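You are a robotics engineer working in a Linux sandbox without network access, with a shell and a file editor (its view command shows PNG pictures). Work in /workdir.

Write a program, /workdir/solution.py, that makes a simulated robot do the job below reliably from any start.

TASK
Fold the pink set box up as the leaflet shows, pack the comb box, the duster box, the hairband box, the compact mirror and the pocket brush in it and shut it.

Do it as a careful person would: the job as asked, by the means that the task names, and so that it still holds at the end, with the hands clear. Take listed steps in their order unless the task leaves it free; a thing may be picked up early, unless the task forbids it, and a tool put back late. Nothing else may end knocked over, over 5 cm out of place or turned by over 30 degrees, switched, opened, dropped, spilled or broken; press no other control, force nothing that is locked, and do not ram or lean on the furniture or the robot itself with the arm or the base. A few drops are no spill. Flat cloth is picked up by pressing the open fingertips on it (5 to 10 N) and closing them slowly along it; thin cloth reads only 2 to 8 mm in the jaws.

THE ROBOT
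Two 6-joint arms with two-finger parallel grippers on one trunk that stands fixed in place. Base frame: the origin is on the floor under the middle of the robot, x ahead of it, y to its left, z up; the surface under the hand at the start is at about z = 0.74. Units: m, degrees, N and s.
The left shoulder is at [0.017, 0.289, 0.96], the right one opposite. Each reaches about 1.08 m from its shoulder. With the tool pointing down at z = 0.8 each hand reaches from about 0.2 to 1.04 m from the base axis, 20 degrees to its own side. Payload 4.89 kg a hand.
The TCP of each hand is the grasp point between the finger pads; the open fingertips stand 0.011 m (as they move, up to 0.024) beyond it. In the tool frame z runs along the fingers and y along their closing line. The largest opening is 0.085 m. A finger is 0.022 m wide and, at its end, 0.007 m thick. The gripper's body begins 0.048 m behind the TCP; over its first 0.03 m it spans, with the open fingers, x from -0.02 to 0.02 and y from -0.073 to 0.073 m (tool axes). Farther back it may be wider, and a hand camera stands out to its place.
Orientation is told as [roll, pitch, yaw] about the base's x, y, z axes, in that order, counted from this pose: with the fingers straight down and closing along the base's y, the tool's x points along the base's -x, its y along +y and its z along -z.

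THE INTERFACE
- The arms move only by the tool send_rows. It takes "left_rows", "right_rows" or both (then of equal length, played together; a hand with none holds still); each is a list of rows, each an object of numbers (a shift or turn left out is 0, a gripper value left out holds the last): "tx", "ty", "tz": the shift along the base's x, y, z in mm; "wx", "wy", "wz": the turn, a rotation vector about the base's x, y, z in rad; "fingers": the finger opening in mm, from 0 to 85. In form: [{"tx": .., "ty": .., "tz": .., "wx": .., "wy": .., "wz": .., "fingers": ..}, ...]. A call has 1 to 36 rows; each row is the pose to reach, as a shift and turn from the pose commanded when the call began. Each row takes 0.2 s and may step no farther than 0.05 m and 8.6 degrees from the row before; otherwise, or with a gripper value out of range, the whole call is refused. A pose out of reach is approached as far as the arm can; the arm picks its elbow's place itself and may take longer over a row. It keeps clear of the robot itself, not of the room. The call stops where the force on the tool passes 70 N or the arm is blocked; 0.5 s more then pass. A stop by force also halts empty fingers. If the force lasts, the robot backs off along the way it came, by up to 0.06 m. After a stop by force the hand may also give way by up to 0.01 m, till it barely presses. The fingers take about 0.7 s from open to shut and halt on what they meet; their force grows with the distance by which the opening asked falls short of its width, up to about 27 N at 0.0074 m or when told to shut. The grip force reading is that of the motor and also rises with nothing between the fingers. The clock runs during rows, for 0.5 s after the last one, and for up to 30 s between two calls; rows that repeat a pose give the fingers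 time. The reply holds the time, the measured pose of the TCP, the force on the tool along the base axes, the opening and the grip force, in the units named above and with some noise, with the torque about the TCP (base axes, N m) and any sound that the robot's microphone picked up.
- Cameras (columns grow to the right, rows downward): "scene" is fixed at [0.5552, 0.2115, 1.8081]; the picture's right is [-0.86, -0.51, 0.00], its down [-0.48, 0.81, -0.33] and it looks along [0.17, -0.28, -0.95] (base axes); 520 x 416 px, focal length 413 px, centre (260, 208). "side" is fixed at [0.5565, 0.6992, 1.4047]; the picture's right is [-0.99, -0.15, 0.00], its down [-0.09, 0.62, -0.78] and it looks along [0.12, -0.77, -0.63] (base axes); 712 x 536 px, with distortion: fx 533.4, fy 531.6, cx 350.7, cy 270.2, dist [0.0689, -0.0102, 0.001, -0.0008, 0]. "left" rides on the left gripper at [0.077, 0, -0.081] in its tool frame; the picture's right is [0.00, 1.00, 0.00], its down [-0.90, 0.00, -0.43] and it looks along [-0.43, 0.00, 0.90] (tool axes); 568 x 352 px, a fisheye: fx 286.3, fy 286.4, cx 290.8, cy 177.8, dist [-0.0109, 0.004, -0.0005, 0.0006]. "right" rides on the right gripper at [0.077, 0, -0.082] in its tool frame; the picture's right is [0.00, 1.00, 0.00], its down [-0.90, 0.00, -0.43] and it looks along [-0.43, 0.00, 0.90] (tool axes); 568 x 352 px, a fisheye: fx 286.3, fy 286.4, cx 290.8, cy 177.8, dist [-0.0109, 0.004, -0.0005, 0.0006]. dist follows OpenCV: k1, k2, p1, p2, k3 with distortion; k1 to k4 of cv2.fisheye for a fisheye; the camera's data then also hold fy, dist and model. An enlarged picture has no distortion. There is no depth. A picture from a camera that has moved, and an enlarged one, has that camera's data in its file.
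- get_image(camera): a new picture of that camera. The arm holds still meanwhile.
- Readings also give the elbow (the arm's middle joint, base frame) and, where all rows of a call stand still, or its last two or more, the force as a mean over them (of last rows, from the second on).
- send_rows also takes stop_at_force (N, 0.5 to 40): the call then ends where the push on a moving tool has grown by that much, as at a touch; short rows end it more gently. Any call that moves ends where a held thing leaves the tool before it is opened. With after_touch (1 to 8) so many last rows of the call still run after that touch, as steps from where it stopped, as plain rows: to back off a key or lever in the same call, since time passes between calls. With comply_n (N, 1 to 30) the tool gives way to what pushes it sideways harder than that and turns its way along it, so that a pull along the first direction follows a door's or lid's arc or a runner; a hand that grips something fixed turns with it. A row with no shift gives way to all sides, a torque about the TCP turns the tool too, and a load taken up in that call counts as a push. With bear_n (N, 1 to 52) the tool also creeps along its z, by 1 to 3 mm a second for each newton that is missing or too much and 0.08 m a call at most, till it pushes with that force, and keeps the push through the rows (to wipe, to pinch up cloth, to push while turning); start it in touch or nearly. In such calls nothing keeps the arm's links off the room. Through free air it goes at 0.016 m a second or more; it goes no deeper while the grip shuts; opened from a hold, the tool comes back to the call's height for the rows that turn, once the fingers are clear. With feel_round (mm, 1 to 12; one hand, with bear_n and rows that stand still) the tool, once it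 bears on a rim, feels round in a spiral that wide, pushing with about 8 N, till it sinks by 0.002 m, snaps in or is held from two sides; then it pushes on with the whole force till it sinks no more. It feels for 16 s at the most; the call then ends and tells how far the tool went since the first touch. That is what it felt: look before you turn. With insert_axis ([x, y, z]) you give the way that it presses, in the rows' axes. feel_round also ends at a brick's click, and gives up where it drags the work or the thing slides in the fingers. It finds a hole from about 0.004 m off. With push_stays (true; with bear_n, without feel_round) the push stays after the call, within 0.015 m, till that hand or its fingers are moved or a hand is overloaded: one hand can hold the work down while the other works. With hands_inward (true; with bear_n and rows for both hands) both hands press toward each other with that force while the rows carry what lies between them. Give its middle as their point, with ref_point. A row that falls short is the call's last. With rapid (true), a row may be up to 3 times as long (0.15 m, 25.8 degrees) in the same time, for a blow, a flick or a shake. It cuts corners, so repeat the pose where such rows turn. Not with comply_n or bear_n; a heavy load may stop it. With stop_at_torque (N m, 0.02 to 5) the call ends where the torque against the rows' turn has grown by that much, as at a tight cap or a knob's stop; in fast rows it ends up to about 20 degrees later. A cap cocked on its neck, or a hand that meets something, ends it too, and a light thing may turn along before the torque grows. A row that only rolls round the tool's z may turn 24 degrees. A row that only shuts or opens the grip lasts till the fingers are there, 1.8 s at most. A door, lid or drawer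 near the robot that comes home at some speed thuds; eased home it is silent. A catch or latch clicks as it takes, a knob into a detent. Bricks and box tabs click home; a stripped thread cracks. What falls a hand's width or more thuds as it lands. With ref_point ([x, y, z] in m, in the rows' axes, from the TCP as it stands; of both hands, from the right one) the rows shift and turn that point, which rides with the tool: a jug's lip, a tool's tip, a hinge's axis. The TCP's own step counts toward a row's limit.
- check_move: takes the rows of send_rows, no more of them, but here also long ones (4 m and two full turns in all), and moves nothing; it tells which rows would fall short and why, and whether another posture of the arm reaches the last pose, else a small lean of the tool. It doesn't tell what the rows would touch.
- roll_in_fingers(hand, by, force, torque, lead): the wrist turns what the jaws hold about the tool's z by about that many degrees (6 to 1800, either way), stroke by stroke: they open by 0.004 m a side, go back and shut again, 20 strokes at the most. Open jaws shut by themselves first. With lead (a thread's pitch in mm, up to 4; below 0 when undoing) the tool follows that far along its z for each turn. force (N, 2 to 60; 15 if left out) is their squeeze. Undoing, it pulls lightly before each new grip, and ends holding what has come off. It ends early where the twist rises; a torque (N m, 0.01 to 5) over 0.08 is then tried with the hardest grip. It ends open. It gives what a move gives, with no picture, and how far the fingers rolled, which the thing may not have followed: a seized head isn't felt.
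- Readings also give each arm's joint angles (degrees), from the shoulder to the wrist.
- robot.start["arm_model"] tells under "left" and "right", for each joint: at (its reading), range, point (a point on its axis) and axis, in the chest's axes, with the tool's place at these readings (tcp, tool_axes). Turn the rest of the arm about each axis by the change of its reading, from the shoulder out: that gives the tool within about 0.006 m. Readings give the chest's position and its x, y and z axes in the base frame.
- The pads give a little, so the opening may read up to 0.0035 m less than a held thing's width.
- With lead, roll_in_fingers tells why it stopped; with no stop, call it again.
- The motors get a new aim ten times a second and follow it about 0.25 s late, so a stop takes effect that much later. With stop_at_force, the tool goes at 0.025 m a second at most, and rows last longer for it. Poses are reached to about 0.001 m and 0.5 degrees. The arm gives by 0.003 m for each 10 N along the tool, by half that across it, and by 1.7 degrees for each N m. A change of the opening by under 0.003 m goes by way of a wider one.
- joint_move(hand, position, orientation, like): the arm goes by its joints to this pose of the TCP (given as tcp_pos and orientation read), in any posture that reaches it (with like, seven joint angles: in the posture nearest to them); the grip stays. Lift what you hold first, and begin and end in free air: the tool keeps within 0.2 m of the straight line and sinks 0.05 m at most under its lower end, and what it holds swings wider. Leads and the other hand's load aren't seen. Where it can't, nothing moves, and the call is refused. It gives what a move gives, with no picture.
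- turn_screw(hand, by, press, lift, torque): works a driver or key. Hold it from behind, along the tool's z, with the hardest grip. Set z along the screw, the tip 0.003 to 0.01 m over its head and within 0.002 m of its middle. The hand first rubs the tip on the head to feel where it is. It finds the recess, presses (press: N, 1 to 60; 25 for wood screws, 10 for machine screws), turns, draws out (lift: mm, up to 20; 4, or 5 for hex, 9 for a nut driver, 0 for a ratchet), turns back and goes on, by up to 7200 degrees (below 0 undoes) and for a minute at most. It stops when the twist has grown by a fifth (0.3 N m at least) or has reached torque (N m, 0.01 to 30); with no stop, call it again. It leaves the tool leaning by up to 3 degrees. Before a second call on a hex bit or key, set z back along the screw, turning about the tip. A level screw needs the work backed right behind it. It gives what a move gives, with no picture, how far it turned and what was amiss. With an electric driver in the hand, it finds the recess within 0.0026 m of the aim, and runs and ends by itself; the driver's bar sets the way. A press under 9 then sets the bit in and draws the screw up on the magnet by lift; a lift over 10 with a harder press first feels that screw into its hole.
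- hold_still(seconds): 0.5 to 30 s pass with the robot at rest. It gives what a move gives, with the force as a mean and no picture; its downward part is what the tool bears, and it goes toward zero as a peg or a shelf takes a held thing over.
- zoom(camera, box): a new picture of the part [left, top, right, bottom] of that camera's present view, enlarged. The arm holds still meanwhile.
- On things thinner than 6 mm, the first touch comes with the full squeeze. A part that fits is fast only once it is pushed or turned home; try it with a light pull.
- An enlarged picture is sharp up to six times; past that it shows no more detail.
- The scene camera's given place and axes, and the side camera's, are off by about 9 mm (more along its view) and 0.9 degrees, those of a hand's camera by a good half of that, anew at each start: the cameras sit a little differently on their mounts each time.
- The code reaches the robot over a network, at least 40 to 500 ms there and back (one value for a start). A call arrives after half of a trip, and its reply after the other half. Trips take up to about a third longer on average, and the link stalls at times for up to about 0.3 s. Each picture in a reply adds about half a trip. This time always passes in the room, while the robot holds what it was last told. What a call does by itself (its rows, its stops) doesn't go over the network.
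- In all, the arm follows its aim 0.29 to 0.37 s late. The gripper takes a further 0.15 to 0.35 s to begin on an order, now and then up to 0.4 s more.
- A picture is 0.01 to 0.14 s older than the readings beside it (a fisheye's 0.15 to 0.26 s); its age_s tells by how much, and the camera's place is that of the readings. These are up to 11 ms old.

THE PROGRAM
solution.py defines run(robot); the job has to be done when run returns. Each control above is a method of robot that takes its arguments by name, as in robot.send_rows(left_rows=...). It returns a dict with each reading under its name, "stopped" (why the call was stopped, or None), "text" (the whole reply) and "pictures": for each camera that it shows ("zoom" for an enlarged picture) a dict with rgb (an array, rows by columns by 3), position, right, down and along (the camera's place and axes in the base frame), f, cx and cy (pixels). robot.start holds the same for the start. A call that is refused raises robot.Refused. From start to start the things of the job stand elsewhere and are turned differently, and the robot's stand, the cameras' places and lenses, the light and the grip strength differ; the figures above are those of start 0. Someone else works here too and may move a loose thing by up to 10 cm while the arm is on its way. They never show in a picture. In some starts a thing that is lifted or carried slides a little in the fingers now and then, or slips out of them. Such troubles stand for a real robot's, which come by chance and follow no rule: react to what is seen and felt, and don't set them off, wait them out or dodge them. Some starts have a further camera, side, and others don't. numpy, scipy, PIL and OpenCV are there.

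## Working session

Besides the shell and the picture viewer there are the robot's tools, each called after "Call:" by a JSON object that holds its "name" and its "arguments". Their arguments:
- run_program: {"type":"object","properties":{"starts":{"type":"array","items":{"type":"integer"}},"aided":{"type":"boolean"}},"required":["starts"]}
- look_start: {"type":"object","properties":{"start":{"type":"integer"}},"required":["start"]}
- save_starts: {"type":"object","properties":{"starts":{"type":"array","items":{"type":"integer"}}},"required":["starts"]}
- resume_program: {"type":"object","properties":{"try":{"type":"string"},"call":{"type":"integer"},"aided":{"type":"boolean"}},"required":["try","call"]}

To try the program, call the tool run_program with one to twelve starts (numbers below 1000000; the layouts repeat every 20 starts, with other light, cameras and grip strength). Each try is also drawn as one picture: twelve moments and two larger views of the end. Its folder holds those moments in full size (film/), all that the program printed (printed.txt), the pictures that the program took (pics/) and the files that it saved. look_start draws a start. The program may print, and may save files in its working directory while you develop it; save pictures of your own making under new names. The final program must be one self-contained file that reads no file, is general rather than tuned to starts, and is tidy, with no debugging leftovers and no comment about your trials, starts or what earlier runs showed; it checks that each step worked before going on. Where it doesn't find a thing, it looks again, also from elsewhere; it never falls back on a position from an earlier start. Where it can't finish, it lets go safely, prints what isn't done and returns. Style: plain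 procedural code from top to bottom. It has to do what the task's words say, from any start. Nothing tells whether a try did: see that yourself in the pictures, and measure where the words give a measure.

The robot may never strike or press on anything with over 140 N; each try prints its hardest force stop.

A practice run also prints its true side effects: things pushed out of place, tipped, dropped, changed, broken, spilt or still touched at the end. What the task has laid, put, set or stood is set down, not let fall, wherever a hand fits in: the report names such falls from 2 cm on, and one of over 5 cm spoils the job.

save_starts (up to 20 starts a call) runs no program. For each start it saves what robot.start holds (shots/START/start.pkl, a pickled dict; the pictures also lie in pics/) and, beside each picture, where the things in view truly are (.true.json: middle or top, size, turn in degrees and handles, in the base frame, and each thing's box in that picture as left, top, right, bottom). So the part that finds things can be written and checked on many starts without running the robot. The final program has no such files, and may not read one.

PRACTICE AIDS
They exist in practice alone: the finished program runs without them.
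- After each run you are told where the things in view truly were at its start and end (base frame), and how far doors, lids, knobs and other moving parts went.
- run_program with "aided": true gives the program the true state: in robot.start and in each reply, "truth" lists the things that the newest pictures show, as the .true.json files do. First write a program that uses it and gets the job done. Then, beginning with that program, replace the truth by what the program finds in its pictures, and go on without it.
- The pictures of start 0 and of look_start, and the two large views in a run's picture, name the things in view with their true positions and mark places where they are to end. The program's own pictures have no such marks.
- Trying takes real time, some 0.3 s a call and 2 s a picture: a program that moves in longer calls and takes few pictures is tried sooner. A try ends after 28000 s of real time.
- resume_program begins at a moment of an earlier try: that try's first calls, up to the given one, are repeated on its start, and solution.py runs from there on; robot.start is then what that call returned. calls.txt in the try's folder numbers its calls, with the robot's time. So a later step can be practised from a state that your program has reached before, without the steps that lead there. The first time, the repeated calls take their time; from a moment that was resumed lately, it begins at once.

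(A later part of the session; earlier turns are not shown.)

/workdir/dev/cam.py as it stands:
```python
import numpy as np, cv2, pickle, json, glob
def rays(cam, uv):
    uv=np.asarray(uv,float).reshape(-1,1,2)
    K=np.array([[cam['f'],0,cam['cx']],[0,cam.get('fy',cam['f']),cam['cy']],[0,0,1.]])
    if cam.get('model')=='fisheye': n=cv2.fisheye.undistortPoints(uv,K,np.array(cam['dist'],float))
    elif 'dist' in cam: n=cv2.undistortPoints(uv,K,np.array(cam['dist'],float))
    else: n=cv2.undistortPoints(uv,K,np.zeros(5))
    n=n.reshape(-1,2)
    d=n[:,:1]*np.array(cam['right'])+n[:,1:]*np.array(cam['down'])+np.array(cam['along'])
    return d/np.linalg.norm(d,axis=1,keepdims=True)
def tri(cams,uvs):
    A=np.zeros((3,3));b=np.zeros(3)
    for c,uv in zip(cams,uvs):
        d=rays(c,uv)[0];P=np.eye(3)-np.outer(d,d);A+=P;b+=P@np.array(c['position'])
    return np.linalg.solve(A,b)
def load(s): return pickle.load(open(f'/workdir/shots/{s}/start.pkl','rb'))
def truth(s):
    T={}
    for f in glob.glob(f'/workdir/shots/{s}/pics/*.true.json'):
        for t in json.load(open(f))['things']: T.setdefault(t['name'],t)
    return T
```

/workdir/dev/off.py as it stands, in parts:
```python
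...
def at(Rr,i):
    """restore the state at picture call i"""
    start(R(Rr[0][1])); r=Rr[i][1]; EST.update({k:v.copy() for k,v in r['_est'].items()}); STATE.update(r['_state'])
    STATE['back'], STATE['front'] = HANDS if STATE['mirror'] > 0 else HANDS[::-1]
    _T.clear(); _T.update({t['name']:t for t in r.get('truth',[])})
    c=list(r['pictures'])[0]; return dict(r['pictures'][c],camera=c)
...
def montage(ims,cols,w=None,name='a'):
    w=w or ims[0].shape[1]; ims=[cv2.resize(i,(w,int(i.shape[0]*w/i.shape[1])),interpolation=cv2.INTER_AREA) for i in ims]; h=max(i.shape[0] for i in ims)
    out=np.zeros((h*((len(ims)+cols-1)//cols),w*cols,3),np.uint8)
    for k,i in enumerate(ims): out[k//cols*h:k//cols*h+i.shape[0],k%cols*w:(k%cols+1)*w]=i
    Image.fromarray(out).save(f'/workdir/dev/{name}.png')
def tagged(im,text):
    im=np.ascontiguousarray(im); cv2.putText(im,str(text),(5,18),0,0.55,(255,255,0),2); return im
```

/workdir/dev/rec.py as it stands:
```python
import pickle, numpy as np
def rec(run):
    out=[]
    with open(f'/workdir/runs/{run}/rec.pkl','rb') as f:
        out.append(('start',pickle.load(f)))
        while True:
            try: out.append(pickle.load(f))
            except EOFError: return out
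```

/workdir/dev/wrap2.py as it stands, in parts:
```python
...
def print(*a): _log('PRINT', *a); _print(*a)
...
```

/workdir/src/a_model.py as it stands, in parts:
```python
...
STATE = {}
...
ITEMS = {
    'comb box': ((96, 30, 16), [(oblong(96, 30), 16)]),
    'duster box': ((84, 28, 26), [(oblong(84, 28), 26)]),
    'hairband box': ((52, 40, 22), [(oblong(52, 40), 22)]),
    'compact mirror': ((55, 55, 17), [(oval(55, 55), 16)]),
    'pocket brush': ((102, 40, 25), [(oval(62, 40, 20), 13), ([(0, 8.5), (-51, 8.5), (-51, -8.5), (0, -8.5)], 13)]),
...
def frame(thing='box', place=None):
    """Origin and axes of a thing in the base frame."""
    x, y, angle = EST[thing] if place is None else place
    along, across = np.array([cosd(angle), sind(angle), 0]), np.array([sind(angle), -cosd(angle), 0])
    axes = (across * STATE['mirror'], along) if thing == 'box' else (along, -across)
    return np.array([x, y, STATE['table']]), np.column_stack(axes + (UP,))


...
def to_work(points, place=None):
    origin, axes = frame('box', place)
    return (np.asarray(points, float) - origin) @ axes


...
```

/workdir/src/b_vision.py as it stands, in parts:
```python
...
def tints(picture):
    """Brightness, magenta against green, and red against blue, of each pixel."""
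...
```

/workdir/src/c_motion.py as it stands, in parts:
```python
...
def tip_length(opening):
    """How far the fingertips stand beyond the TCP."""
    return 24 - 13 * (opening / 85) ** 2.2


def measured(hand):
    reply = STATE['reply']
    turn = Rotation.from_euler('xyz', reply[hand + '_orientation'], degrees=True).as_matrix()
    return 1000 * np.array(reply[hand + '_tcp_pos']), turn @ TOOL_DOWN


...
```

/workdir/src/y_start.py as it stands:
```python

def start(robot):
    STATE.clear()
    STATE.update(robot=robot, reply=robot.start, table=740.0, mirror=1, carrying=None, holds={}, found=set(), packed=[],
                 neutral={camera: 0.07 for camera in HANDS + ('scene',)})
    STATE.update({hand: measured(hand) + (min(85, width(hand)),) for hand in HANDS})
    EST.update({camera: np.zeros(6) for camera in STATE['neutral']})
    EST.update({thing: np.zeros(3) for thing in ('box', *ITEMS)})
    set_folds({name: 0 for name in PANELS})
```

View /workdir/dev/a.png

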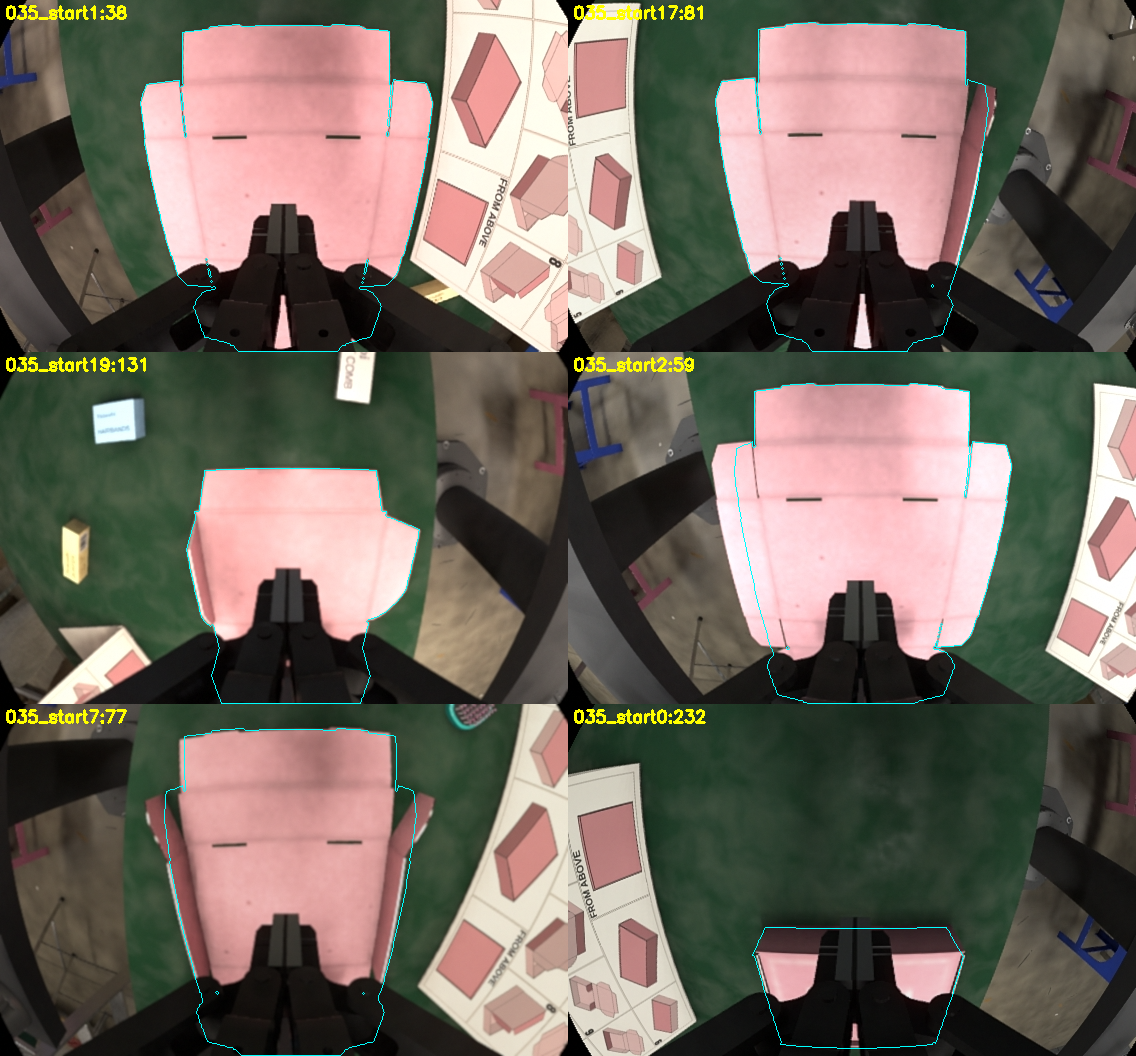

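```bash
cd /workdir; grep -A40 'look pic' runs/035_start7/log.txt | grep -v '^  File\|^    \|^Traceback' | cut -c1-150 | head -36; grep -A12 'look pic' runs/035_start2/log.txt | cut -c1-150 | head -12; grep 'overfold' runs/035_start{0,9,19,17}/log.txt | grep 's=1' | cut -c1-150; cat > dev/t9.py <<'E'
exec(open('/workdir/dev/off.py').read())
for a,pts in (('035_start1:38',[(160,150),(420,150),(280,60),(440,230),(520,30)]),('035_start2:59',[(170,150),(420,150),(545,170)]),('035_start19:131',[(390,220),(230,200),(197,200)]),('035_start0:232',[(230,238),(340,238),(220,270),(285,240),(240,320),(200,335)]),('035_start7:77',[(165,110),(180,200),(400,200),(280,60)])):
    r,i=a.split(':'); pic=at(rec(r),int(i)); b,m,w=tints(pic); print(a,round(STATE['neutral'][pic['camera']],2),[(tuple(int(c) for c in pic['rgb'][y,x]),round(float(m[y,x]),2),round(float(w[y,x]),2)) for x,y in pts])
for s in (2,13):
    Rr=rec(f'035_start{s}')
    for i,(n,r) in enumerate(Rr):
        if n=='get_image': at(Rr,i)
        if n=='send_rows' and i in ((52,53,54) if s==2 else (40,41)):
            STATE['reply']=r; p,A=measured(STATE['front']); print(s,i,to_work(p+A[:,2]*24).round(2),STATE['table'])
E
python3 dev/t9.py
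```

```text
[51] look pic left 
   > box sup=0.66 [620. -36. -69.] err=(0.9,-0.5,-0.18) 
[52] hold t=119.6 B(-7,-1,20) 
[53] catch_edge t=124.2 F(1,-2,7) B(-6,-1,21) 
[54] catch_edge t=127.0 F(-12,-2,16) B(-5,-1,19) 
[55] overfold t=130.9 F(-8,-1,11) B(1,1,18) Nfe=-27 Ns=150 Nbe=-27
[56] overfold t=137.8 F(-4,-0,6) B(1,1,18) Nfe=-41 Ns=153 Nbe=-41
[57] overfold t=139.6 B(1,1,19) Nfe=-19 Ns=90 Nbe=-18
[58] look t=143.8 B(0,0,19) 
[59] look pic left 
   > box sup=0.58 [624. -35. -70.] err=(0.8,-0.7,-0.23) near wall=89
[60] park t=148.9 
[61] drag_box t=151.5 
[62] drag_box t=154.3 
[63] drag_box t=156.4 w=1.9 
[64] drag_box t=159.1 w=1.9 
[65] drag_box t=161.0 
[66] look t=163.8 
[67] look pic left 
   > box sup=0.58 [608. -37. -75.] err=(0.7,-0.7,-0.11) near wall=89
[68] look t=166.5 
[69] look pic left 
   > box sup=0.57 [608. -37. -75.] err=(0.8,-0.6,-0.12) near wall=89
[70] hold t=172.4 B(-6,0,19) 
[71] catch_edge t=177.0 F(-2,-2,7) B(-5,0,19) 
[72] catch_edge t=179.7 F(11,-1,11) B(-6,0,20) 
[73] overfold t=183.7 F(9,-0,10) B(-7,1,20) Ffe=-30 Fs=152 Fbe=-30
[74] overfold t=190.6 F(5,1,4) B(-7,1,20) Ffe=-56 Fs=157 Fbe=-56
[75] overfold t=192.3 B(-7,1,19) Ffe=-29 Fs=92 Fbe=-29
[76] look t=196.5 B(-5,1,20) 
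[77] look pic left 
   > search box sup=0.36 [582.  38. 107.] err=(1.0,80.0,-179.74)
   > box sup=0.36 [582.  38. 107.] err=(1.0,80.0,-179.74) far wall=91 near wall=89
<run_path>.Failed: the box is not where it was

END real 385
[51] look pic left 
   > box sup=0.55 [544. -58. -99.] err=(-0.5,0.1,0.15) 
[52] hold t=97.7 B(-7,2,23) 
[53] catch_edge t=102.0 B(-7,2,24) 
[54] catch_edge t=104.2 B(-7,2,23) 
[55] overfold t=107.9 B(-6,2,24) 
[56] overfold t=114.5 B(-6,2,23) 
[57] overfold t=116.0 B(-5,2,22) 
[58] look t=119.8 B(-6,2,23) 
[59] look pic left 
   > search box sup=0.17 [545. -54.  81.] err=(0.5,3.9,179.87)
   > box sup=0.17 [545. -54.  81.] err=(0.5,3.9,179.87) near wall=90
runs/035_start0/log.txt:[42] overfold t=98.7 F(-8,-1,7) B(0,3,17) Nfe=-22 Ns=148 Nbe=-22
runs/035_start0/log.txt:[43] overfold t=105.4 F(-5,-1,4) B(1,3,17) Nfe=-28 Ns=150 Nbe=-28
runs/035_start0/log.txt:[60] overfold t=150.7 F(8,1,5) B(-7,0,20) Ffe=-20 Fs=147 Fbe=-20
runs/035_start0/log.txt:[61] overfold t=157.4 F(5,1,4) B(-7,0,20) Ffe=-28 Fs=149 Fbe=-28
runs/035_start9/log.txt:[55] overfold t=114.8 F(-6,1,8) B(1,2,14) Nfe=-21 Ns=148 Nbe=-21
runs/035_start9/log.txt:[56] overfold t=121.4 F(-3,1,5) B(1,2,14) Nfe=-28 Ns=149 Nbe=-28
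runs/035_start9/log.txt:[73] overfold t=165.2 F(7,2,6) B(-6,2,18) Ffe=-20 Fs=148 Fbe=-20
runs/035_start9/log.txt:[74] overfold t=171.8 F(5,-0,4) B(-5,2,18) Ffe=-28 Fs=150 Fbe=-28
runs/035_start19/log.txt:[55] overfold t=124.0 F(-5,0,9) B(-0,1,18) Nfe=-22 Ns=148 Nbe=-22
runs/035_start19/log.txt:[73] overfold t=175.1 F(4,0,7) B(-5,2,20) Ffe=-18 Fs=146 Fbe=-18
runs/035_start19/log.txt:[74] overfold t=181.9 F(3,0,5) B(-5,1,20) Ffe=-25 Fs=148 Fbe=-25
runs/035_start17/log.txt:[69] overfold t=137.8 B(1,2,16) F(-8,1,8) Nfe=-24 Ns=149 Nbe=-24
035_start1:38 0.11 [((255, 229, 231), 0.06, 0.1), ((255, 186, 185), 0.16, 0.32), ((209, 142, 143), 0.19, 0.37), ((242, 155, 152), 0.21, 0.46), ((255, 251, 236), -0.02, 0.08)]
035_start2:59 0.01 [((255, 216, 223), 0.1, 0.13), ((255, 222, 227), 0.08, 0.12), ((168, 116, 116), 0.18, 0.37)]
035_start19:131 0.07 [((255, 233, 228), 0.04, 0.11), ((254, 180, 175), 0.16, 0.37), ((190, 112, 112), 0.25, 0.51)]
035_start0:232 0.05 [((67, 45, 46), 0.2, 0.35), ((59, 40, 42), 0.2, 0.32), ((234, 173, 178), 0.16, 0.27), ((10, 11, 9), -0.08, 0.03), ((12, 13, 11), -0.06, 0.04), ((2, 1, 0), -0.04, 0.18)]
035_start7:77 0.08 [((118, 69, 67), 0.25, 0.53), ((148, 84, 84), 0.26, 0.53), ((61, 75, 60), -0.17, 0.02), ((205, 144, 142), 0.16, 0.35)]
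2 52 [ -3.74 -90.55 168.9 ] 740.1
2 53 [-177.89  -63.87   -1.2 ] 740.1
2 54 [-168.81  -62.16    2.5 ] 740.1
13 40 [-1.7531e+02 -6.1000e+01 -1.0000e-01] 740.1
13 41 [-170.17  -60.31   -0.3 ] 740.1
```

```bash
cd /workdir; cat > dev/t9.py <<'E'
exec(open('/workdir/dev/off.py').read())
for s,calls in ((7,(53,54,55,56,71,72,73,74)),(0,(40,41,42,43,58,59,60,61)),(2,(53,54,55,56)),(19,(53,54,55,56,71,72,73,74))):
    Rr=rec(f'035_start{s}')
    for i,(n,r) in enumerate(Rr):
        if n=='get_image': at(Rr,i)
        if i in calls:
            STATE['reply']=r; p,A=measured(STATE['front']); print(s,i,to_work(p+A[:,2]*24).round(1),(frame()[1].T@A[:,2]*57.3).round(1)[:2],np.round(r[STATE['front']+'_joint angles']))
E
python3 dev/t9.py
```

```text
7 53 [-177.1  -61.4   -0.3] [0.3 0.2] [ 38.  34.   0. 108. 142.  90.  59.]
7 54 [-171.5  -60.2   -0.2] [-0.2  0.3] [ 38.  34.   0. 108. 142.  90.  59.]
7 55 [-82.9 -60.4  18.7] [0.  0.2] [ 31.  35.   0. 101. 136.  90.  52.]
7 56 [-82.  -60.5  17.3] [0.1 0.2] [ 31.  35.   0. 101. 137.  90.  52.]
7 71 [172.8 -60.1  -0.2] [-0.   0.2] [ 17.  53.   0.  69. 122.  90.  32.]
7 72 [168.3 -60.2  -0.3] [0.8 0.4] [ 17.  52.   0.  71. 124.  90.  32.]
7 73 [ 79.  -59.6  19.6] [0.5 0.4] [ 21.  44.   0.  84. 129.  90.  36.]
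7 74 [ 76.9 -60.1  17.2] [0.2 0.4] [ 21.  44.   0.  85. 129.  90.  36.]
0 40 [-176.   -59.7    2. ] [-0.1 -0.1] [ 16.  34.   0. 107. 141.  90. -12.]
0 41 [-168.5  -60.2   -0.3] [-0.4 -0.1] [ 16.  35.   0. 106. 140.  90. -12.]
0 42 [-81.6 -60.3  21.7] [-0.4 -0.1] [ 18.  41.   0.  89. 130.  90. -10.]
0 43 [-81.  -60.2  20.7] [-0.3 -0.1] [ 18.  41.   0.  89. 130.  90. -10.]
0 58 [175.2 -59.9   0.8] [-0.1 -0.1] [ 15.  69.   0.  37. 106.  90.  15.]
0 59 [168.5 -60.7   0. ] [0.5 0. ] [ 16.  67.   0.  41. 108.  90.  15.]
0 60 [ 81.5 -59.4  23.6] [0.5 0.2] [ 17.  53.   0.  65. 119.  90.  17.]
0 61 [ 80.3 -59.4  22.4] [0.3 0.2] [ 17.  53.   0.  65. 119.  90.  17.]
2 53 [-177.9  -63.9   -1.2] [ 0.  -0.1] [ 35.  26.   0. 124. 150.  90.  26.]
2 54 [-168.8  -62.2    2.5] [ 0.  -0.1] [ 35.  26.   0. 122. 148.  90.  25.]
2 55 [-81.7 -63.1  19.8] [ 0.  -0.1] [ 31.  30.   0. 110. 140.  90.  22.]
2 56 [-81.8 -63.1  19.8] [ 0.  -0.1] [ 31.  30.   0. 110. 140.  90.  22.]
19 53 [-175.8  -60.3    4.7] [ 0.4 -0.5] [ 22.  28.   0. 119. 147.  90.   3.]
19 54 [-168.9  -60.9   -0.3] [-0.2 -0.6] [ 22.  29.   0. 117. 146.  91.   3.]
19 55 [-80.  -60.8  22.7] [ 0.3 -0.2] [ 21.  34.   0. 102. 136.  90.   2.]
19 56 [-79.6 -61.   22.1] [ 0.3 -0.2] [ 21.  34.   0. 102. 137.  90.   2.]
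19 71 [173.4 -60.1   3.2] [ 0.1 -0.4] [ 19.  59.   0.  56. 116.  90.  10.]
19 72 [167.  -61.4   0.3] [ 0.7 -0.4] [ 20.  58.   0.  59. 118.  90.  10.]
19 73 [ 79.9 -60.2  24.8] [ 0.3 -0.3] [ 21.  46.   0.  78. 125.  90.  11.]
19 74 [ 79.3 -60.3  23.7] [ 0.2 -0.4] [ 21.  46.   0.  79. 125.  90.  11.]
```

```bash
cd /workdir; cat > dev/t9.py <<'E'
exec(open('/workdir/dev/off.py').read())
for s in (0,2,7,19,9):
    Rr=rec(f'035_start{s}'); L=open(f'runs/035_start{s}/log.txt').read(); out=[]
    for m in re.finditer(r'\[(\d+)\] (look|calibrate) pic (\w+)',L):
        i=int(m.group(1)); h=m.group(3); at(Rr,i); STATE['reply']=Rr[i][1] if h+'_tcp_pos' in Rr[i][1] else Rr[i-1][1]; p,A=measured(h)
        w=to_work(p+A[:,2]*tip_length(85 if m.group(2)=='calibrate' else 0))
        if m.group(2)=='calibrate' and i<16: continue
        y=min((-90,240,330,-140,200),key=lambda y:abs(y-w[1])); out.append(f"{i}{h[0]}:{(w-[0,y,170]).round(1)}")
    print(s,*out[:14])
Rr=rec('035_start2')
for i in range(3,9): print(i,[l for l in Rr[i][1]['text'].split('\n') if 'stopped' in l or 'tcp_pos' in l or 'ft_force' in l])
E
python3 dev/t9.py
```

```text
Traceback (most recent call last):
  File "/workdir/dev/t9.py", line 5, in <module>
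    i=int(m.group(1)); h=m.group(3); at(Rr,i); STATE['reply']=Rr[i][1] if h+'_tcp_pos' in Rr[i][1] else Rr[i-1][1]; p,A=measured(h)
                                                                                                                        ~~~~~~~~^^^
  File "<string>", line 11, in measured
KeyError: 'right_orientation'
```

```bash
cd /workdir; cat > dev/t9.py <<'E'
exec(open('/workdir/dev/off.py').read())
for s in (0,2,7,19,9):
    Rr=rec(f'035_start{s}'); L=open(f'runs/035_start{s}/log.txt').read(); out=[]
    for m in re.finditer(r'\[(\d+)\] (look|calibrate) pic (\w+)',L):
        i=int(m.group(1)); h=m.group(3); at(Rr,i); STATE['reply']=[r for n,r in Rr[:i] if n=='send_rows'][-1]; p,A=measured(h)
        w=to_work(p+A[:,2]*tip_length(85 if m.group(2)=='calibrate' else 0))
        if m.group(2)=='calibrate' and i<16: continue
        y=min((-90,240,330,-140,200),key=lambda y:abs(y-w[1])); out.append(f"{i}{h[0]}:{(w-[0,y,170]).round(1)}")
    print(s,*out[:14])
Rr=rec('035_start2')
for i in range(3,9): print(i,[l for l in Rr[i][1]['text'].split('\n') if 'stopped' in l or 'tcp_pos' in l or 'ft_force' in l])
E
python3 dev/t9.py
```

```text
0 16l:[ 0.5 -0.3 -0.1] 17r:[ 0.3 -0.4  0.2] 38l:[-0.3  0.7  1.1] 46l:[ 0.4 -0.3  1. ] 54l:[ 1.  -0.4  1.7] 56l:[-0.  -0.1  0.9] 64l:[-0.1  0.3  1. ] 70l:[-0.6  0.   0.5] 76l:[-0.2 -0.6  0.1] 95l:[-0.6  0.5  0.2] 97r:[ 0.1  0.1 -0.6] 103r:[-0.5  0.  -0.3] 108r:[-0.5 -0.4 -0.9] 110r:[ 0.   0.3 -0.8]
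2 16l:[-1.6 -1.5  0.7] 17r:[-1.4  1.1 -1.5] 51l:[-3.4 -0.1 -1.4] 59l:[-1.3 -3.6 -0.6]
7 16l:[-2.  -0.5 -2.9] 17r:[-1.4 -0.7 -0.3] 51l:[-2.7 -2.3 -2.7] 59l:[-3.2 -0.7 -3.7] 67l:[-3.6 -1.2 -1.4] 69l:[-2.8 -0.8 -2.8] 77l:[-3.1 -0.4 -3.2]
19 16l:[ 0.1 -0.3  1.3] 17r:[-1.1  3.3  0.2] 51l:[-2.   0.3  0.8] 59l:[-1.1  0.4  1.7] 67l:[-1.6 -0.6  1. ] 69l:[-0.7 -0.4  1. ] 77l:[-1.2  0.   1.4] 83l:[-0.5 -0.7  2.3] 89l:[-2.3  0.1  1.2] 108l:[-0.9  0.1  0.8] 110r:[-0.1 -0.7 -0.3] 116r:[ 0.6  0.6 -0.9] 121r:[-0.7  0.2 -0.9] 123r:[ 0.4  0.4 -0.7]
9 16l:[-0.4 -1.2  1.5] 17r:[-0.9 -1.  -0.4] 51l:[0.3 1.2 0.4] 59l:[-1.  -0.6  1.7] 67l:[-1.9 -0.2  1.3] 69l:[-1.  -0.4  1.3] 77l:[-0.6 -0.2  1.4] 83l:[-0.3 -1.7  0.3] 89l:[-0.1 -1.1  0.1] 108l:[-1.2  0.6 -0.5] 110r:[-1.5  0.   0. ] 116r:[ 0.5  0.9 -1.7] 121r:[ 0.4 -0.6 -1.3] 123r:[-0.7 -1.1 -2.6]
3 ['left_tcp_pos: [0.5759, -0.0125, 0.7879]', 'left_ft_force: [0.7, 0.6, -0.3]', 'right_tcp_pos: [0.3681, -0.6403, 1.0226]', 'right_ft_force: [0.2, -0.3, 0.0]']
4 ['left_tcp_pos: [0.5734, -0.0109, 0.766]', 'left_ft_force: [0.7, -0.2, 0.0]', 'right_tcp_pos: [0.3681, -0.6403, 1.0226]', 'right_ft_force: [0.3, 0.4, -0.2]', "stopped in row 8 (left hand): the force on the tool changed by as much as was asked; the commanded pose now lies on the row's line, as far along as the tool got"]
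5 ['left_tcp_pos: [0.5935, 0.108, 0.934]', 'left_ft_force: [-0.1, -0.1, -0.1]', 'right_tcp_pos: [0.3682, -0.6402, 1.0226]', 'right_ft_force: [0.5, -0.8, 0.0]']
6 ['left_tcp_pos: [0.5935, 0.1084, 0.9342]', 'left_ft_force: [-0.8, 0.2, -0.3]', 'right_tcp_pos: [0.5498, -0.1384, 0.7852]', 'right_ft_force: [-0.9, -0.1, -0.1]']
7 ['left_tcp_pos: [0.5935, 0.1083, 0.9341]', 'left_ft_force: [0.2, 0.2, 0.1]', 'right_tcp_pos: [0.5495, -0.1396, 0.7658]', 'right_ft_force: [-0.6, 0.7, 0.5]', "stopped in row 8 (right hand): the force on the tool changed by as much as was asked; the commanded pose now lies on the row's line, as far along as the tool got"]
8 ['left_tcp_pos: [0.5935, 0.1081, 0.9341]', 'left_ft_force: [-0.8, 0.3, 0.0]', 'right_tcp_pos: [0.5293, -0.2749, 0.9334]', 'right_ft_force: [1.1, -0.2, -0.2]']
```

```bash
cd /workdir; grep 'pic' runs/035_start0/log.txt | tail -8 | cut -c1-60; cat > dev/t10.py <<'E'
exec(open('/workdir/dev/off.py').read())
ims=[]
for a in sys.argv[2:]:
    r,i=a.split(':'); pic=at(rec(r),int(i)); ims.append(tagged(pic['rgb'].copy(),a))
montage(ims,int(sys.argv[1]))
E
python3 dev/t10.py 3 035_start0:{70,76,95,108,132,142,198,203,230}
```

```text
[197] pick_up t=486.6 w=40.0 
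[199] pack pic left 
[204] set_down pic left 
[206] look pic right 
[214] raise_lid pic right 
[220] shut_lid pic left 
[230] look pic left 
[232] look pic right Traceback (most recent call last):
  File "/workdir/dev/t10.py", line 4, in <module>
    r,i=a.split(':'); pic=at(rec(r),int(i)); ims.append(tagged(pic['rgb'].copy(),a))
                          ~~^^^^^^^^^^^^^^^
  File "<string>", line 17, in at
KeyError: '_est'
```

View /workdir/dev/a.png

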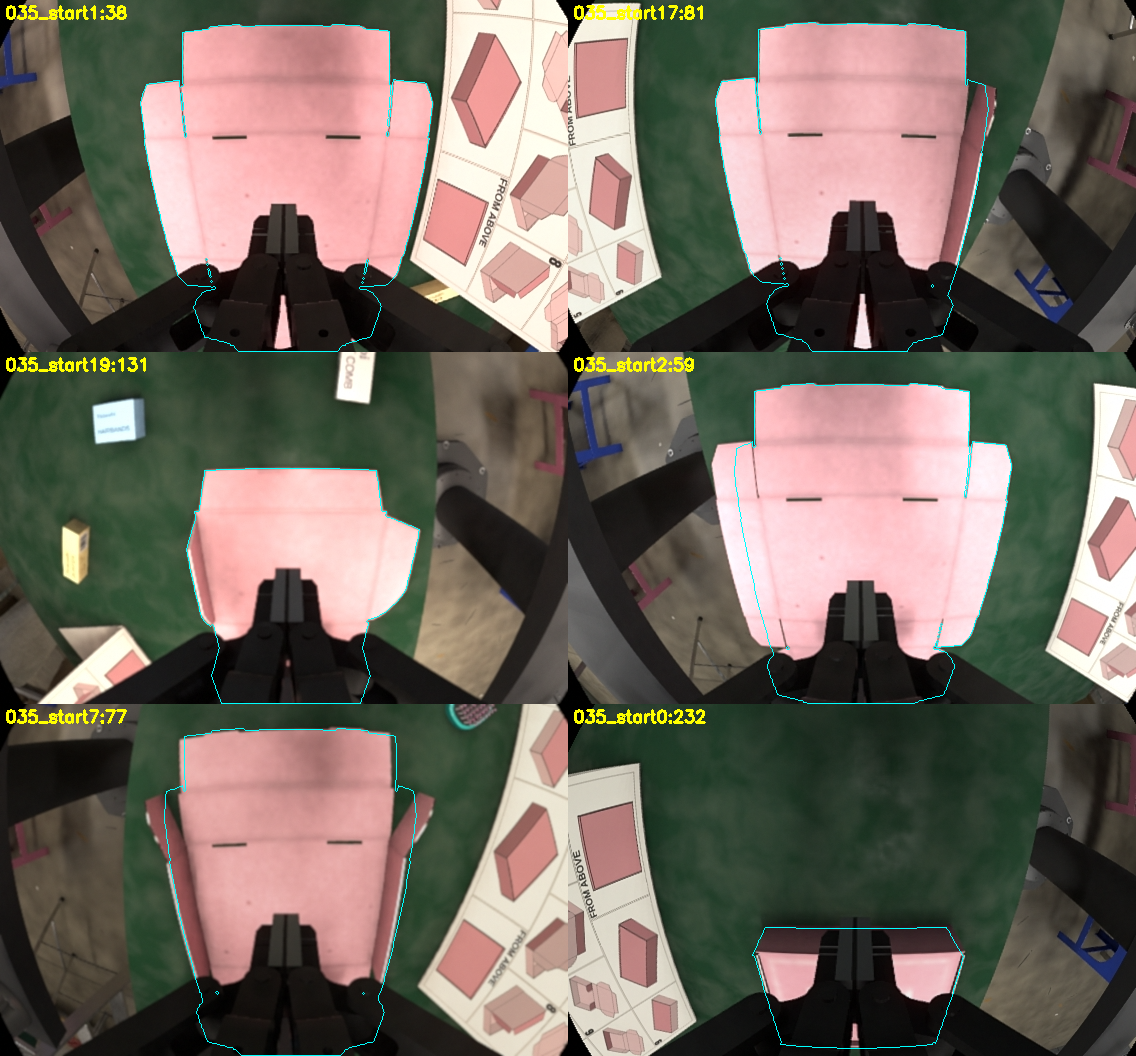

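```bash
cd /workdir; python3 dev/t10.py 3 035_start0:{70,76,95,108,132,142,199,204,206,214,220,230}
```

```text
(no output)
```

View /workdir/dev/a.png

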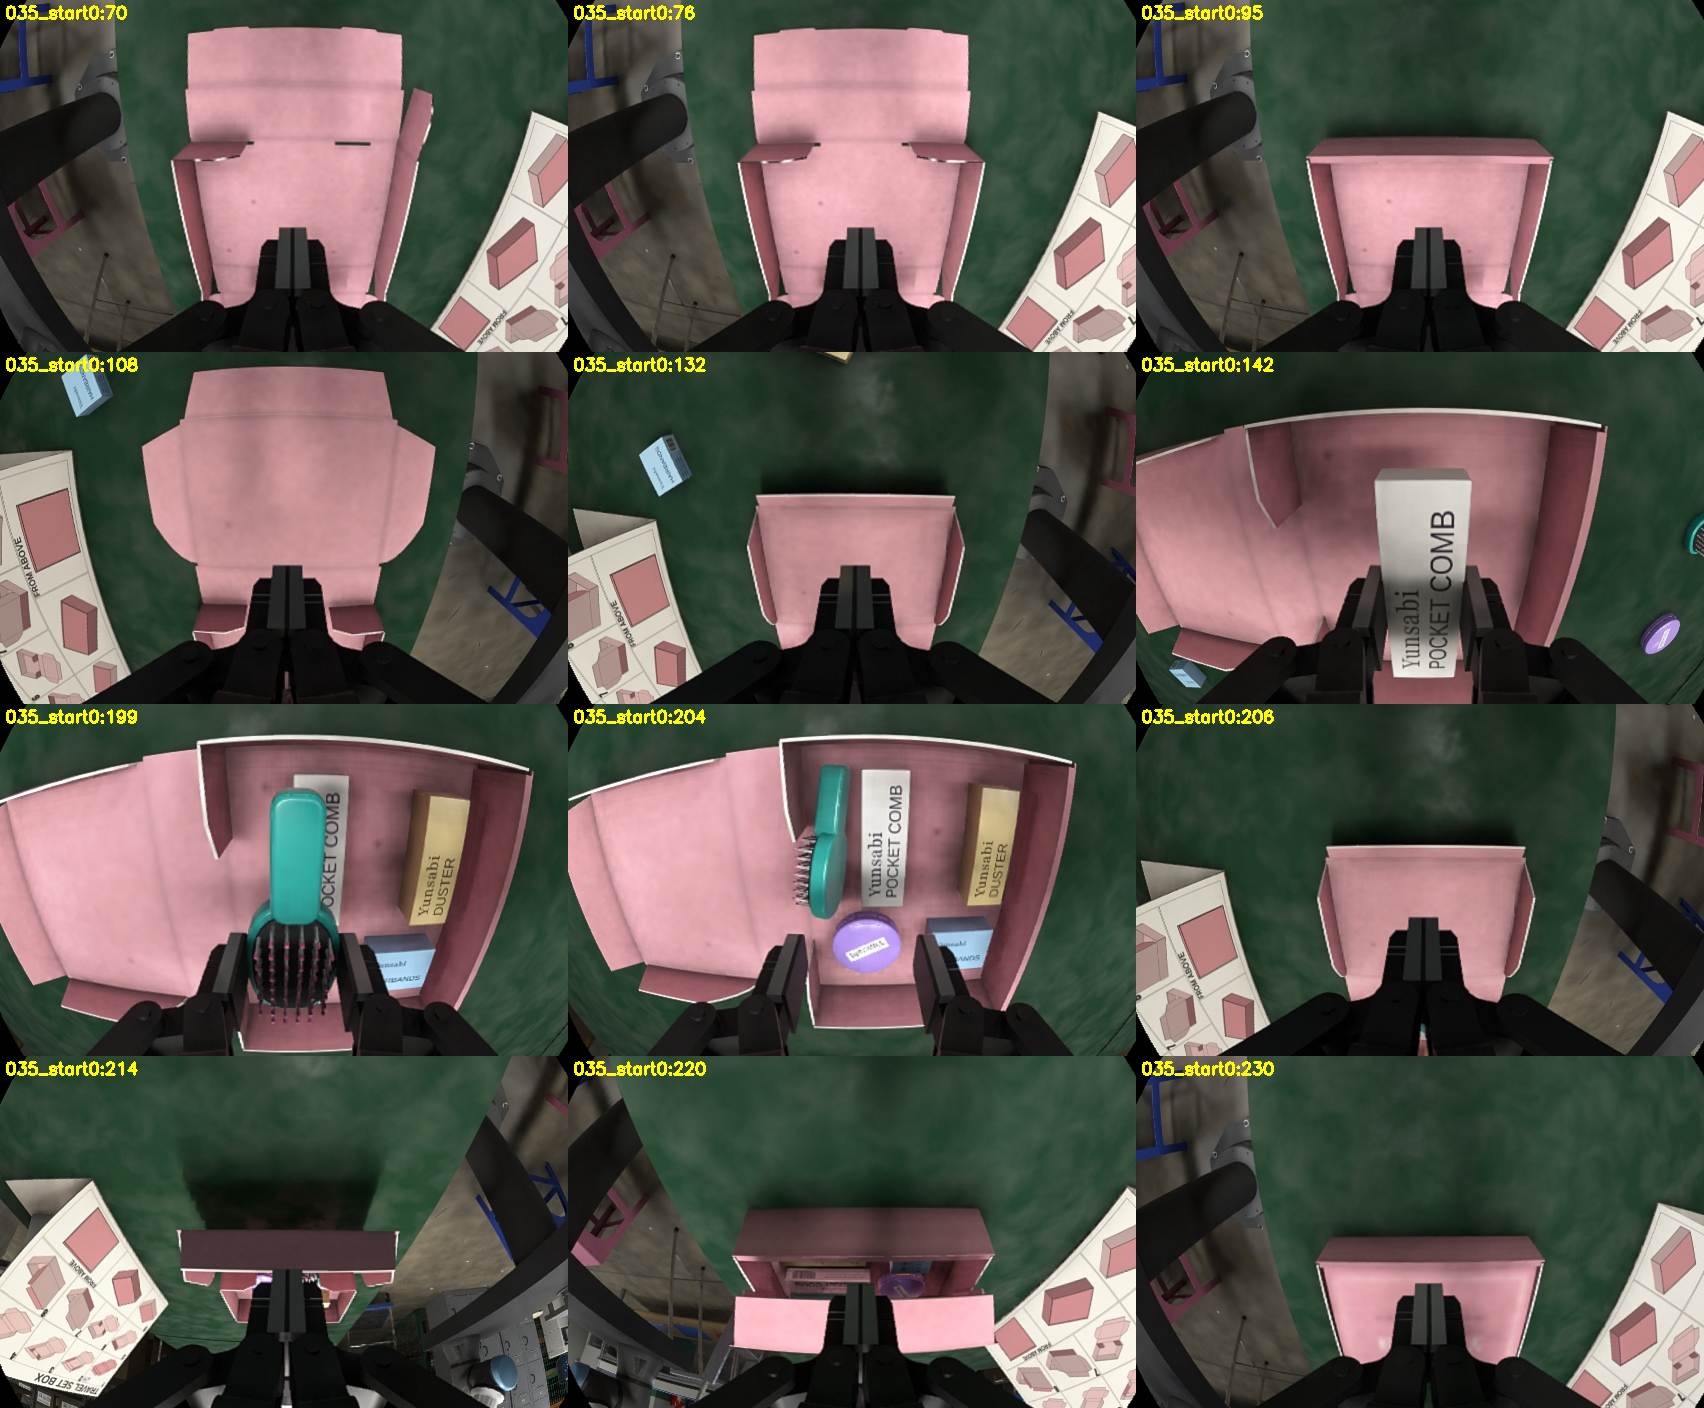

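```bash
cd /workdir; sed -n '/^\[133\]/,/^\[229\]/p' runs/035_start0/log.txt | grep -v 'close_in\|park\| pic ' | cut -c1-105 | sed 's/stopped in row/STOP/; s/: the force on the.*//' | tail -75; grep -v 'close_in\|park\| pic ' runs/035_start9/log.txt | grep 'brush\|> comb\|> dust' | cut -c1-100
```

```text
[146] set_down t=383.9 
   > comb box sup=0.96 [657. -27.   2.] err=(0.8,0.7,0.5) 
   > duster box sup=0.96 [ 740. -463.  -25.] err=(-1.0,0.1,0.2) 
   > duster box sup=0.97 [ 741. -464.  -24.] err=(0.1,-0.4,0.5) 
[152] pick_up t=391.8 
[153] pick_up t=394.3 
[154] pick_up t=396.2 w=27.4 
[155] carry t=401.9 w=27.4 
   > search box sup=0.49 [692.   2. -89.] err=(0.0,-1.5,0.17)
   > box sup=0.49 [692.   2. -89.] err=(0.0,-1.5,0.17) far wall=89 near wall=91 far wing=94 near wing=90 
[157] set_down t=403.9 w=27.4 
[158] set_down t=408.5 w=27.4 STOP 19 (right hand)
[159] let_go t=410.2 
[160] set_down t=412.3 
   > duster box sup=0.94 [653.  49.   2.] err=(2.1,-0.7,0.8) 
   > hairband box sup=0.97 [ 902. -349.  -68.] err=(1.1,0.4,0.4) 
   > hairband box sup=0.97 [ 902. -349.  -67.] err=(1.3,0.2,0.5) 
[166] pick_up t=420.6 
[167] pick_up t=422.9 
[168] pick_up t=424.8 w=39.3 
[169] carry t=430.9 w=39.3 
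   > box sup=0.60 [690.   4. -89.] err=(-2.2,-0.7,0.03) far wall=89 near wall=90 far wing=94 near wing=90
[171] set_down t=432.6 w=39.3 
[172] set_down t=437.4 w=39.3 STOP 19 (right hand)
[173] let_go t=439.1 
[174] set_down t=441.4 
   > hairband box sup=0.88 [738.  41.  91.] err=(0.5,0.5,-0.5) 
   > compact mirror sup=0.97 [792. 283.   6.] err=(-1.2,0.1,-0.0) 
   > compact mirror sup=0.95 [791. 284. -14.] err=(-2.2,0.1,-0.0) 
[181] pick_up t=456.0 
[182] pick_up t=458.1 
[183] pick_up t=460.0 w=55.1 
[184] carry t=464.5 w=55.1 
   > box sup=0.78 [691.   4. -89.] err=(-0.8,-1.1,0.15) far wall=90 near wall=90 far wing=92 near wing=90
[186] set_down t=466.3 w=55.1 
[187] set_down t=470.7 w=55.1 STOP 18 (left hand)
[188] let_go t=472.4 
[189] set_down t=474.5 
   > compact mirror sup=0.96 [738. -34. -86.] err=(-0.4,-0.8,-0.0) 
   > pocket brush sup=0.89 [649. 298. -64.] err=(-0.8,0.7,2.2) 
   > pocket brush sup=0.92 [648. 297. -66.] err=(-0.5,-0.7,-0.2) 
[195] pick_up t=482.1 
[196] pick_up t=484.6 
[197] pick_up t=486.6 w=40.0 
[198] carry t=491.1 w=40.0 
   > box sup=0.65 [692.   5. -89.] err=(-0.0,-1.4,0.25) far wall=90 near wall=89 far wing=94 near wing=91
[200] set_down t=492.9 w=40.0 
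[201] set_down t=496.8 w=40.0 STOP 16 (left hand)
[202] let_go t=498.5 
[203] set_down t=500.6 
   > search pocket brush sup=0.59 [651. -63.  -6.] err=(0.1,2.3,0.3) TILT=106
   > pocket brush sup=0.59 [651. -63.  -6.] err=(0.1,2.3,0.3) TILT=106 
[205] look t=505.2 
   > box sup=0.68 [691.   1. -89.] err=(-0.8,2.2,0.16) far wall=90 near wall=89 far wing=93 near wing=91 
[207] raise_lid t=510.2 F(-4,-1,12) 
[208] raise_lid t=512.3 F(-3,-1,13) w=1.8 flap=79
[209] raise_lid t=515.2 F(-1,-0,12) w=1.8 flap=41 lid=12
[210] raise_lid t=520.0 F(-1,-1,12) 
[211] raise_lid t=521.9 F(-1,-1,11) w=1.8 flap=59 lid=0
[212] raise_lid t=524.0 F(-1,-1,11) 
[213] raise_lid t=527.7 F(-0,-2,11) 
[215] shut_lid t=530.0 F(-2,-1,10) 
[216] shut_lid t=531.1 F(-0,-1,11) 
[217] shut_lid t=536.4 F(-0,-1,10) lid=18
[218] shut_lid t=538.1 bw=90
[219] shut_lid t=540.6 lid=65
[221] shut_lid t=542.7 flap=68
[222] shut_lid t=544.4 flap=109 lid=72
[223] shut_lid t=545.7 B(1,2,4) lid=82 bw=87
[224] shut_lid t=547.0 F(-1,-3,0) B(-0,2,3) lid=86 flap=97
[225] shut_lid t=548.7 flap=91
[226] shut_lid t=550.8 B(-1,5,14) lid=92 flap=89
[227] shut_lid t=559.5 B(-1,5,15) 
[228] shut_lid t=561.9 lid=94 flap=86
[229] look t=564.8 
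   > search pocket brush sup=0.91 [763. 448. 126.] err=(0.7,-0.2,2.5)
   > comb box sup=0.94 [1037. -340.   75.] err=(1.8,1.0,-0.3) 
   > comb box sup=0.87 [1036. -343.   75.] err=(-1.0,0.5,0.1) 
   > comb box sup=0.94 [ 875. -339.   76.] err=(2.2,0.1,-0.5) 
   > duster box sup=0.94 [ 949. -202.  -15.] err=(-0.4,-0.4,0.6) 
   > duster box sup=0.95 [ 950. -202.  -15.] err=(0.1,0.2,0.6) 
   > duster box sup=0.94 [ 761. -341.  -15.] err=(0.7,-0.3,-0.2) 
   > comb box sup=0.94 [ 875. -340.   75.] err=(0.7,-0.3,-0.7) 
   > comb box sup=0.44 [ 927. -316.   76.] err=(-1.5,0.6,0.1) 
   > comb box sup=0.94 [ 928. -313.   76.] err=(1.6,-0.0,0.3) 
   > comb box sup=0.94 [ 929. -311.   76.] err=(4.2,0.3,0.4) 
   > comb box sup=0.95 [650. 122. -11.] err=(1.9,0.1,0.9) 
   > duster box sup=0.96 [ 759. -341.  -15.] err=(-0.6,-0.1,-0.5) 
   > duster box sup=0.96 [ 761. -341.  -16.] err=(0.5,0.0,-0.7) 
   > duster box sup=0.90 [659. 167. -12.] err=(-0.1,-0.1,-0.8) 
   > pocket brush sup=0.90 [762. 449. 127.] err=(2.2,-1.0,2.5) 
   > pocket brush sup=0.87 [762. 453. 125.] err=(5.4,-2.1,0.7) 
   > pocket brush sup=0.87 [651.  78. 170.] err=(0.1,-0.3,4.0) 
```

```bash
cd /workdir; cat > dev/t9.py <<'E'
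exec(open('/workdir/dev/off.py').read())
for s in (0,9):
    Rr=rec(f'035_start{s}'); L=open(f'runs/035_start{s}/log.txt').read()
    for m in re.finditer(r'\[(\d+)\] (pack) pic (\w+)',L):
        i=int(m.group(1)); h=m.group(3); at(Rr,i); STATE['reply']=Rr[i-1][1]; p,A=measured(h); T=dict(_T)
        n=min((n for n in ITEMS if n in T),key=lambda n:np.linalg.norm(np.array(T[n]['centre'])*1000-p))
        print(s,i,n,'in tool',(A.T@(np.array(T[n]['centre'])*1000-p)).round(1),'tilt',T[n]['tilt'],'box',to_work(np.array(T[n]['centre'])*1000).round(1),T[n].get('size'))
Rr=rec('035_start0')
for i in (200,201,202,203):
    STATE['reply']=r=Rr[i][1]; at(Rr,199); STATE['reply']=r; p,A=measured('left'); print(i,to_work(p).round(1),r['left_ft_force'],r['left_moment'],[(t['name'],to_work(np.array(t['centre'])*1000).round(1),t['tilt']) for t in r['truth'] if t['name'] in ('pocket brush','compact mirror','comb box')])
E
python3 dev/t9.py
```

```text
0 142 comb box in tool [-0.4 -0.4 18.2] tilt 0 box [-38.1  -2.3  79.9] [0.096, 0.03, 0.016]
0 156 duster box in tool [ 0.2  0.1 21.3] tilt 0 box [-40.  -46.9  83.9] [0.084, 0.028, 0.026]
0 170 hairband box in tool [ 0.8  0.6 16.6] tilt 0 box [ 49.5 -37.2  82.9] [0.052, 0.04, 0.022]
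0 185 compact mirror in tool [-2.1 -0.4 13.8] tilt 0 box [46.8 38.4 80.9] [0.055, 0.055, 0.017]
0 199 pocket brush in tool [17.8  0.9 13.4] tilt 0 box [-36.8  42.8  83.9] [0.102, 0.04, 0.025]
9 159 comb box in tool [ 3.6  0.1 17.8] tilt 0 box [-41.7  -2.3  80. ] [0.096, 0.03, 0.016]
9 173 duster box in tool [ 0.7 -0.3 21.6] tilt 0 box [-40.2 -43.7  84. ] [0.084, 0.028, 0.026]
9 187 hairband box in tool [-0.   0.6 16.6] tilt 0 box [ 49.2 -38.3  82. ] [0.052, 0.04, 0.022]
9 202 compact mirror in tool [-2.1 -0.2 12.4] tilt 0 box [47.3 39.3 80. ] [0.055, 0.055, 0.017]
9 216 pocket brush in tool [-24.6  -0.7  12.7] tilt 1 box [-30.  45.  85.] [0.102, 0.04, 0.025]
200 [-18.2  43.4  97. ] [-0.4, 0.3, -0.6] [0.04, 0.0, -0.03] [('comb box', array([-39.6,  27.7,   9.9]), 0), ('compact mirror', array([47.3, 38.9,  9.9]), 0), ('pocket brush', array([-35.8,  42.8,  83.9]), 0)]
201 [-18.   43.6  44.1] [1.0, -1.0, 2.0] [0.0, 0.01, 0.02] [('comb box', array([-39.6,  27.7,   9.9]), 0), ('compact mirror', array([47.3, 38.9,  9.9]), 0), ('pocket brush', array([-34.8,  42.8,  30.9]), 0)]
202 [-18.   43.6  44.1] [-0.8, -0.1, 0.4] [0.0, -0.01, 0.02] [('comb box', array([-39.6,  27.7,   9.9]), 0), ('compact mirror', array([47.3, 38.9,  9.9]), 0), ('pocket brush', array([-34.9,  47.8,  29.9]), 22)]
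203 [-17.5  44.  120.2] [-0.8, -0.7, -0.4] [-0.06, -0.01, 0.01] [('comb box', array([-39.6,  27.7,   9.9]), 0), ('compact mirror', array([47.3, 38.9,  9.9]), 0), ('pocket brush', array([-41.1,  68.7,  17.9]), 106)]
```

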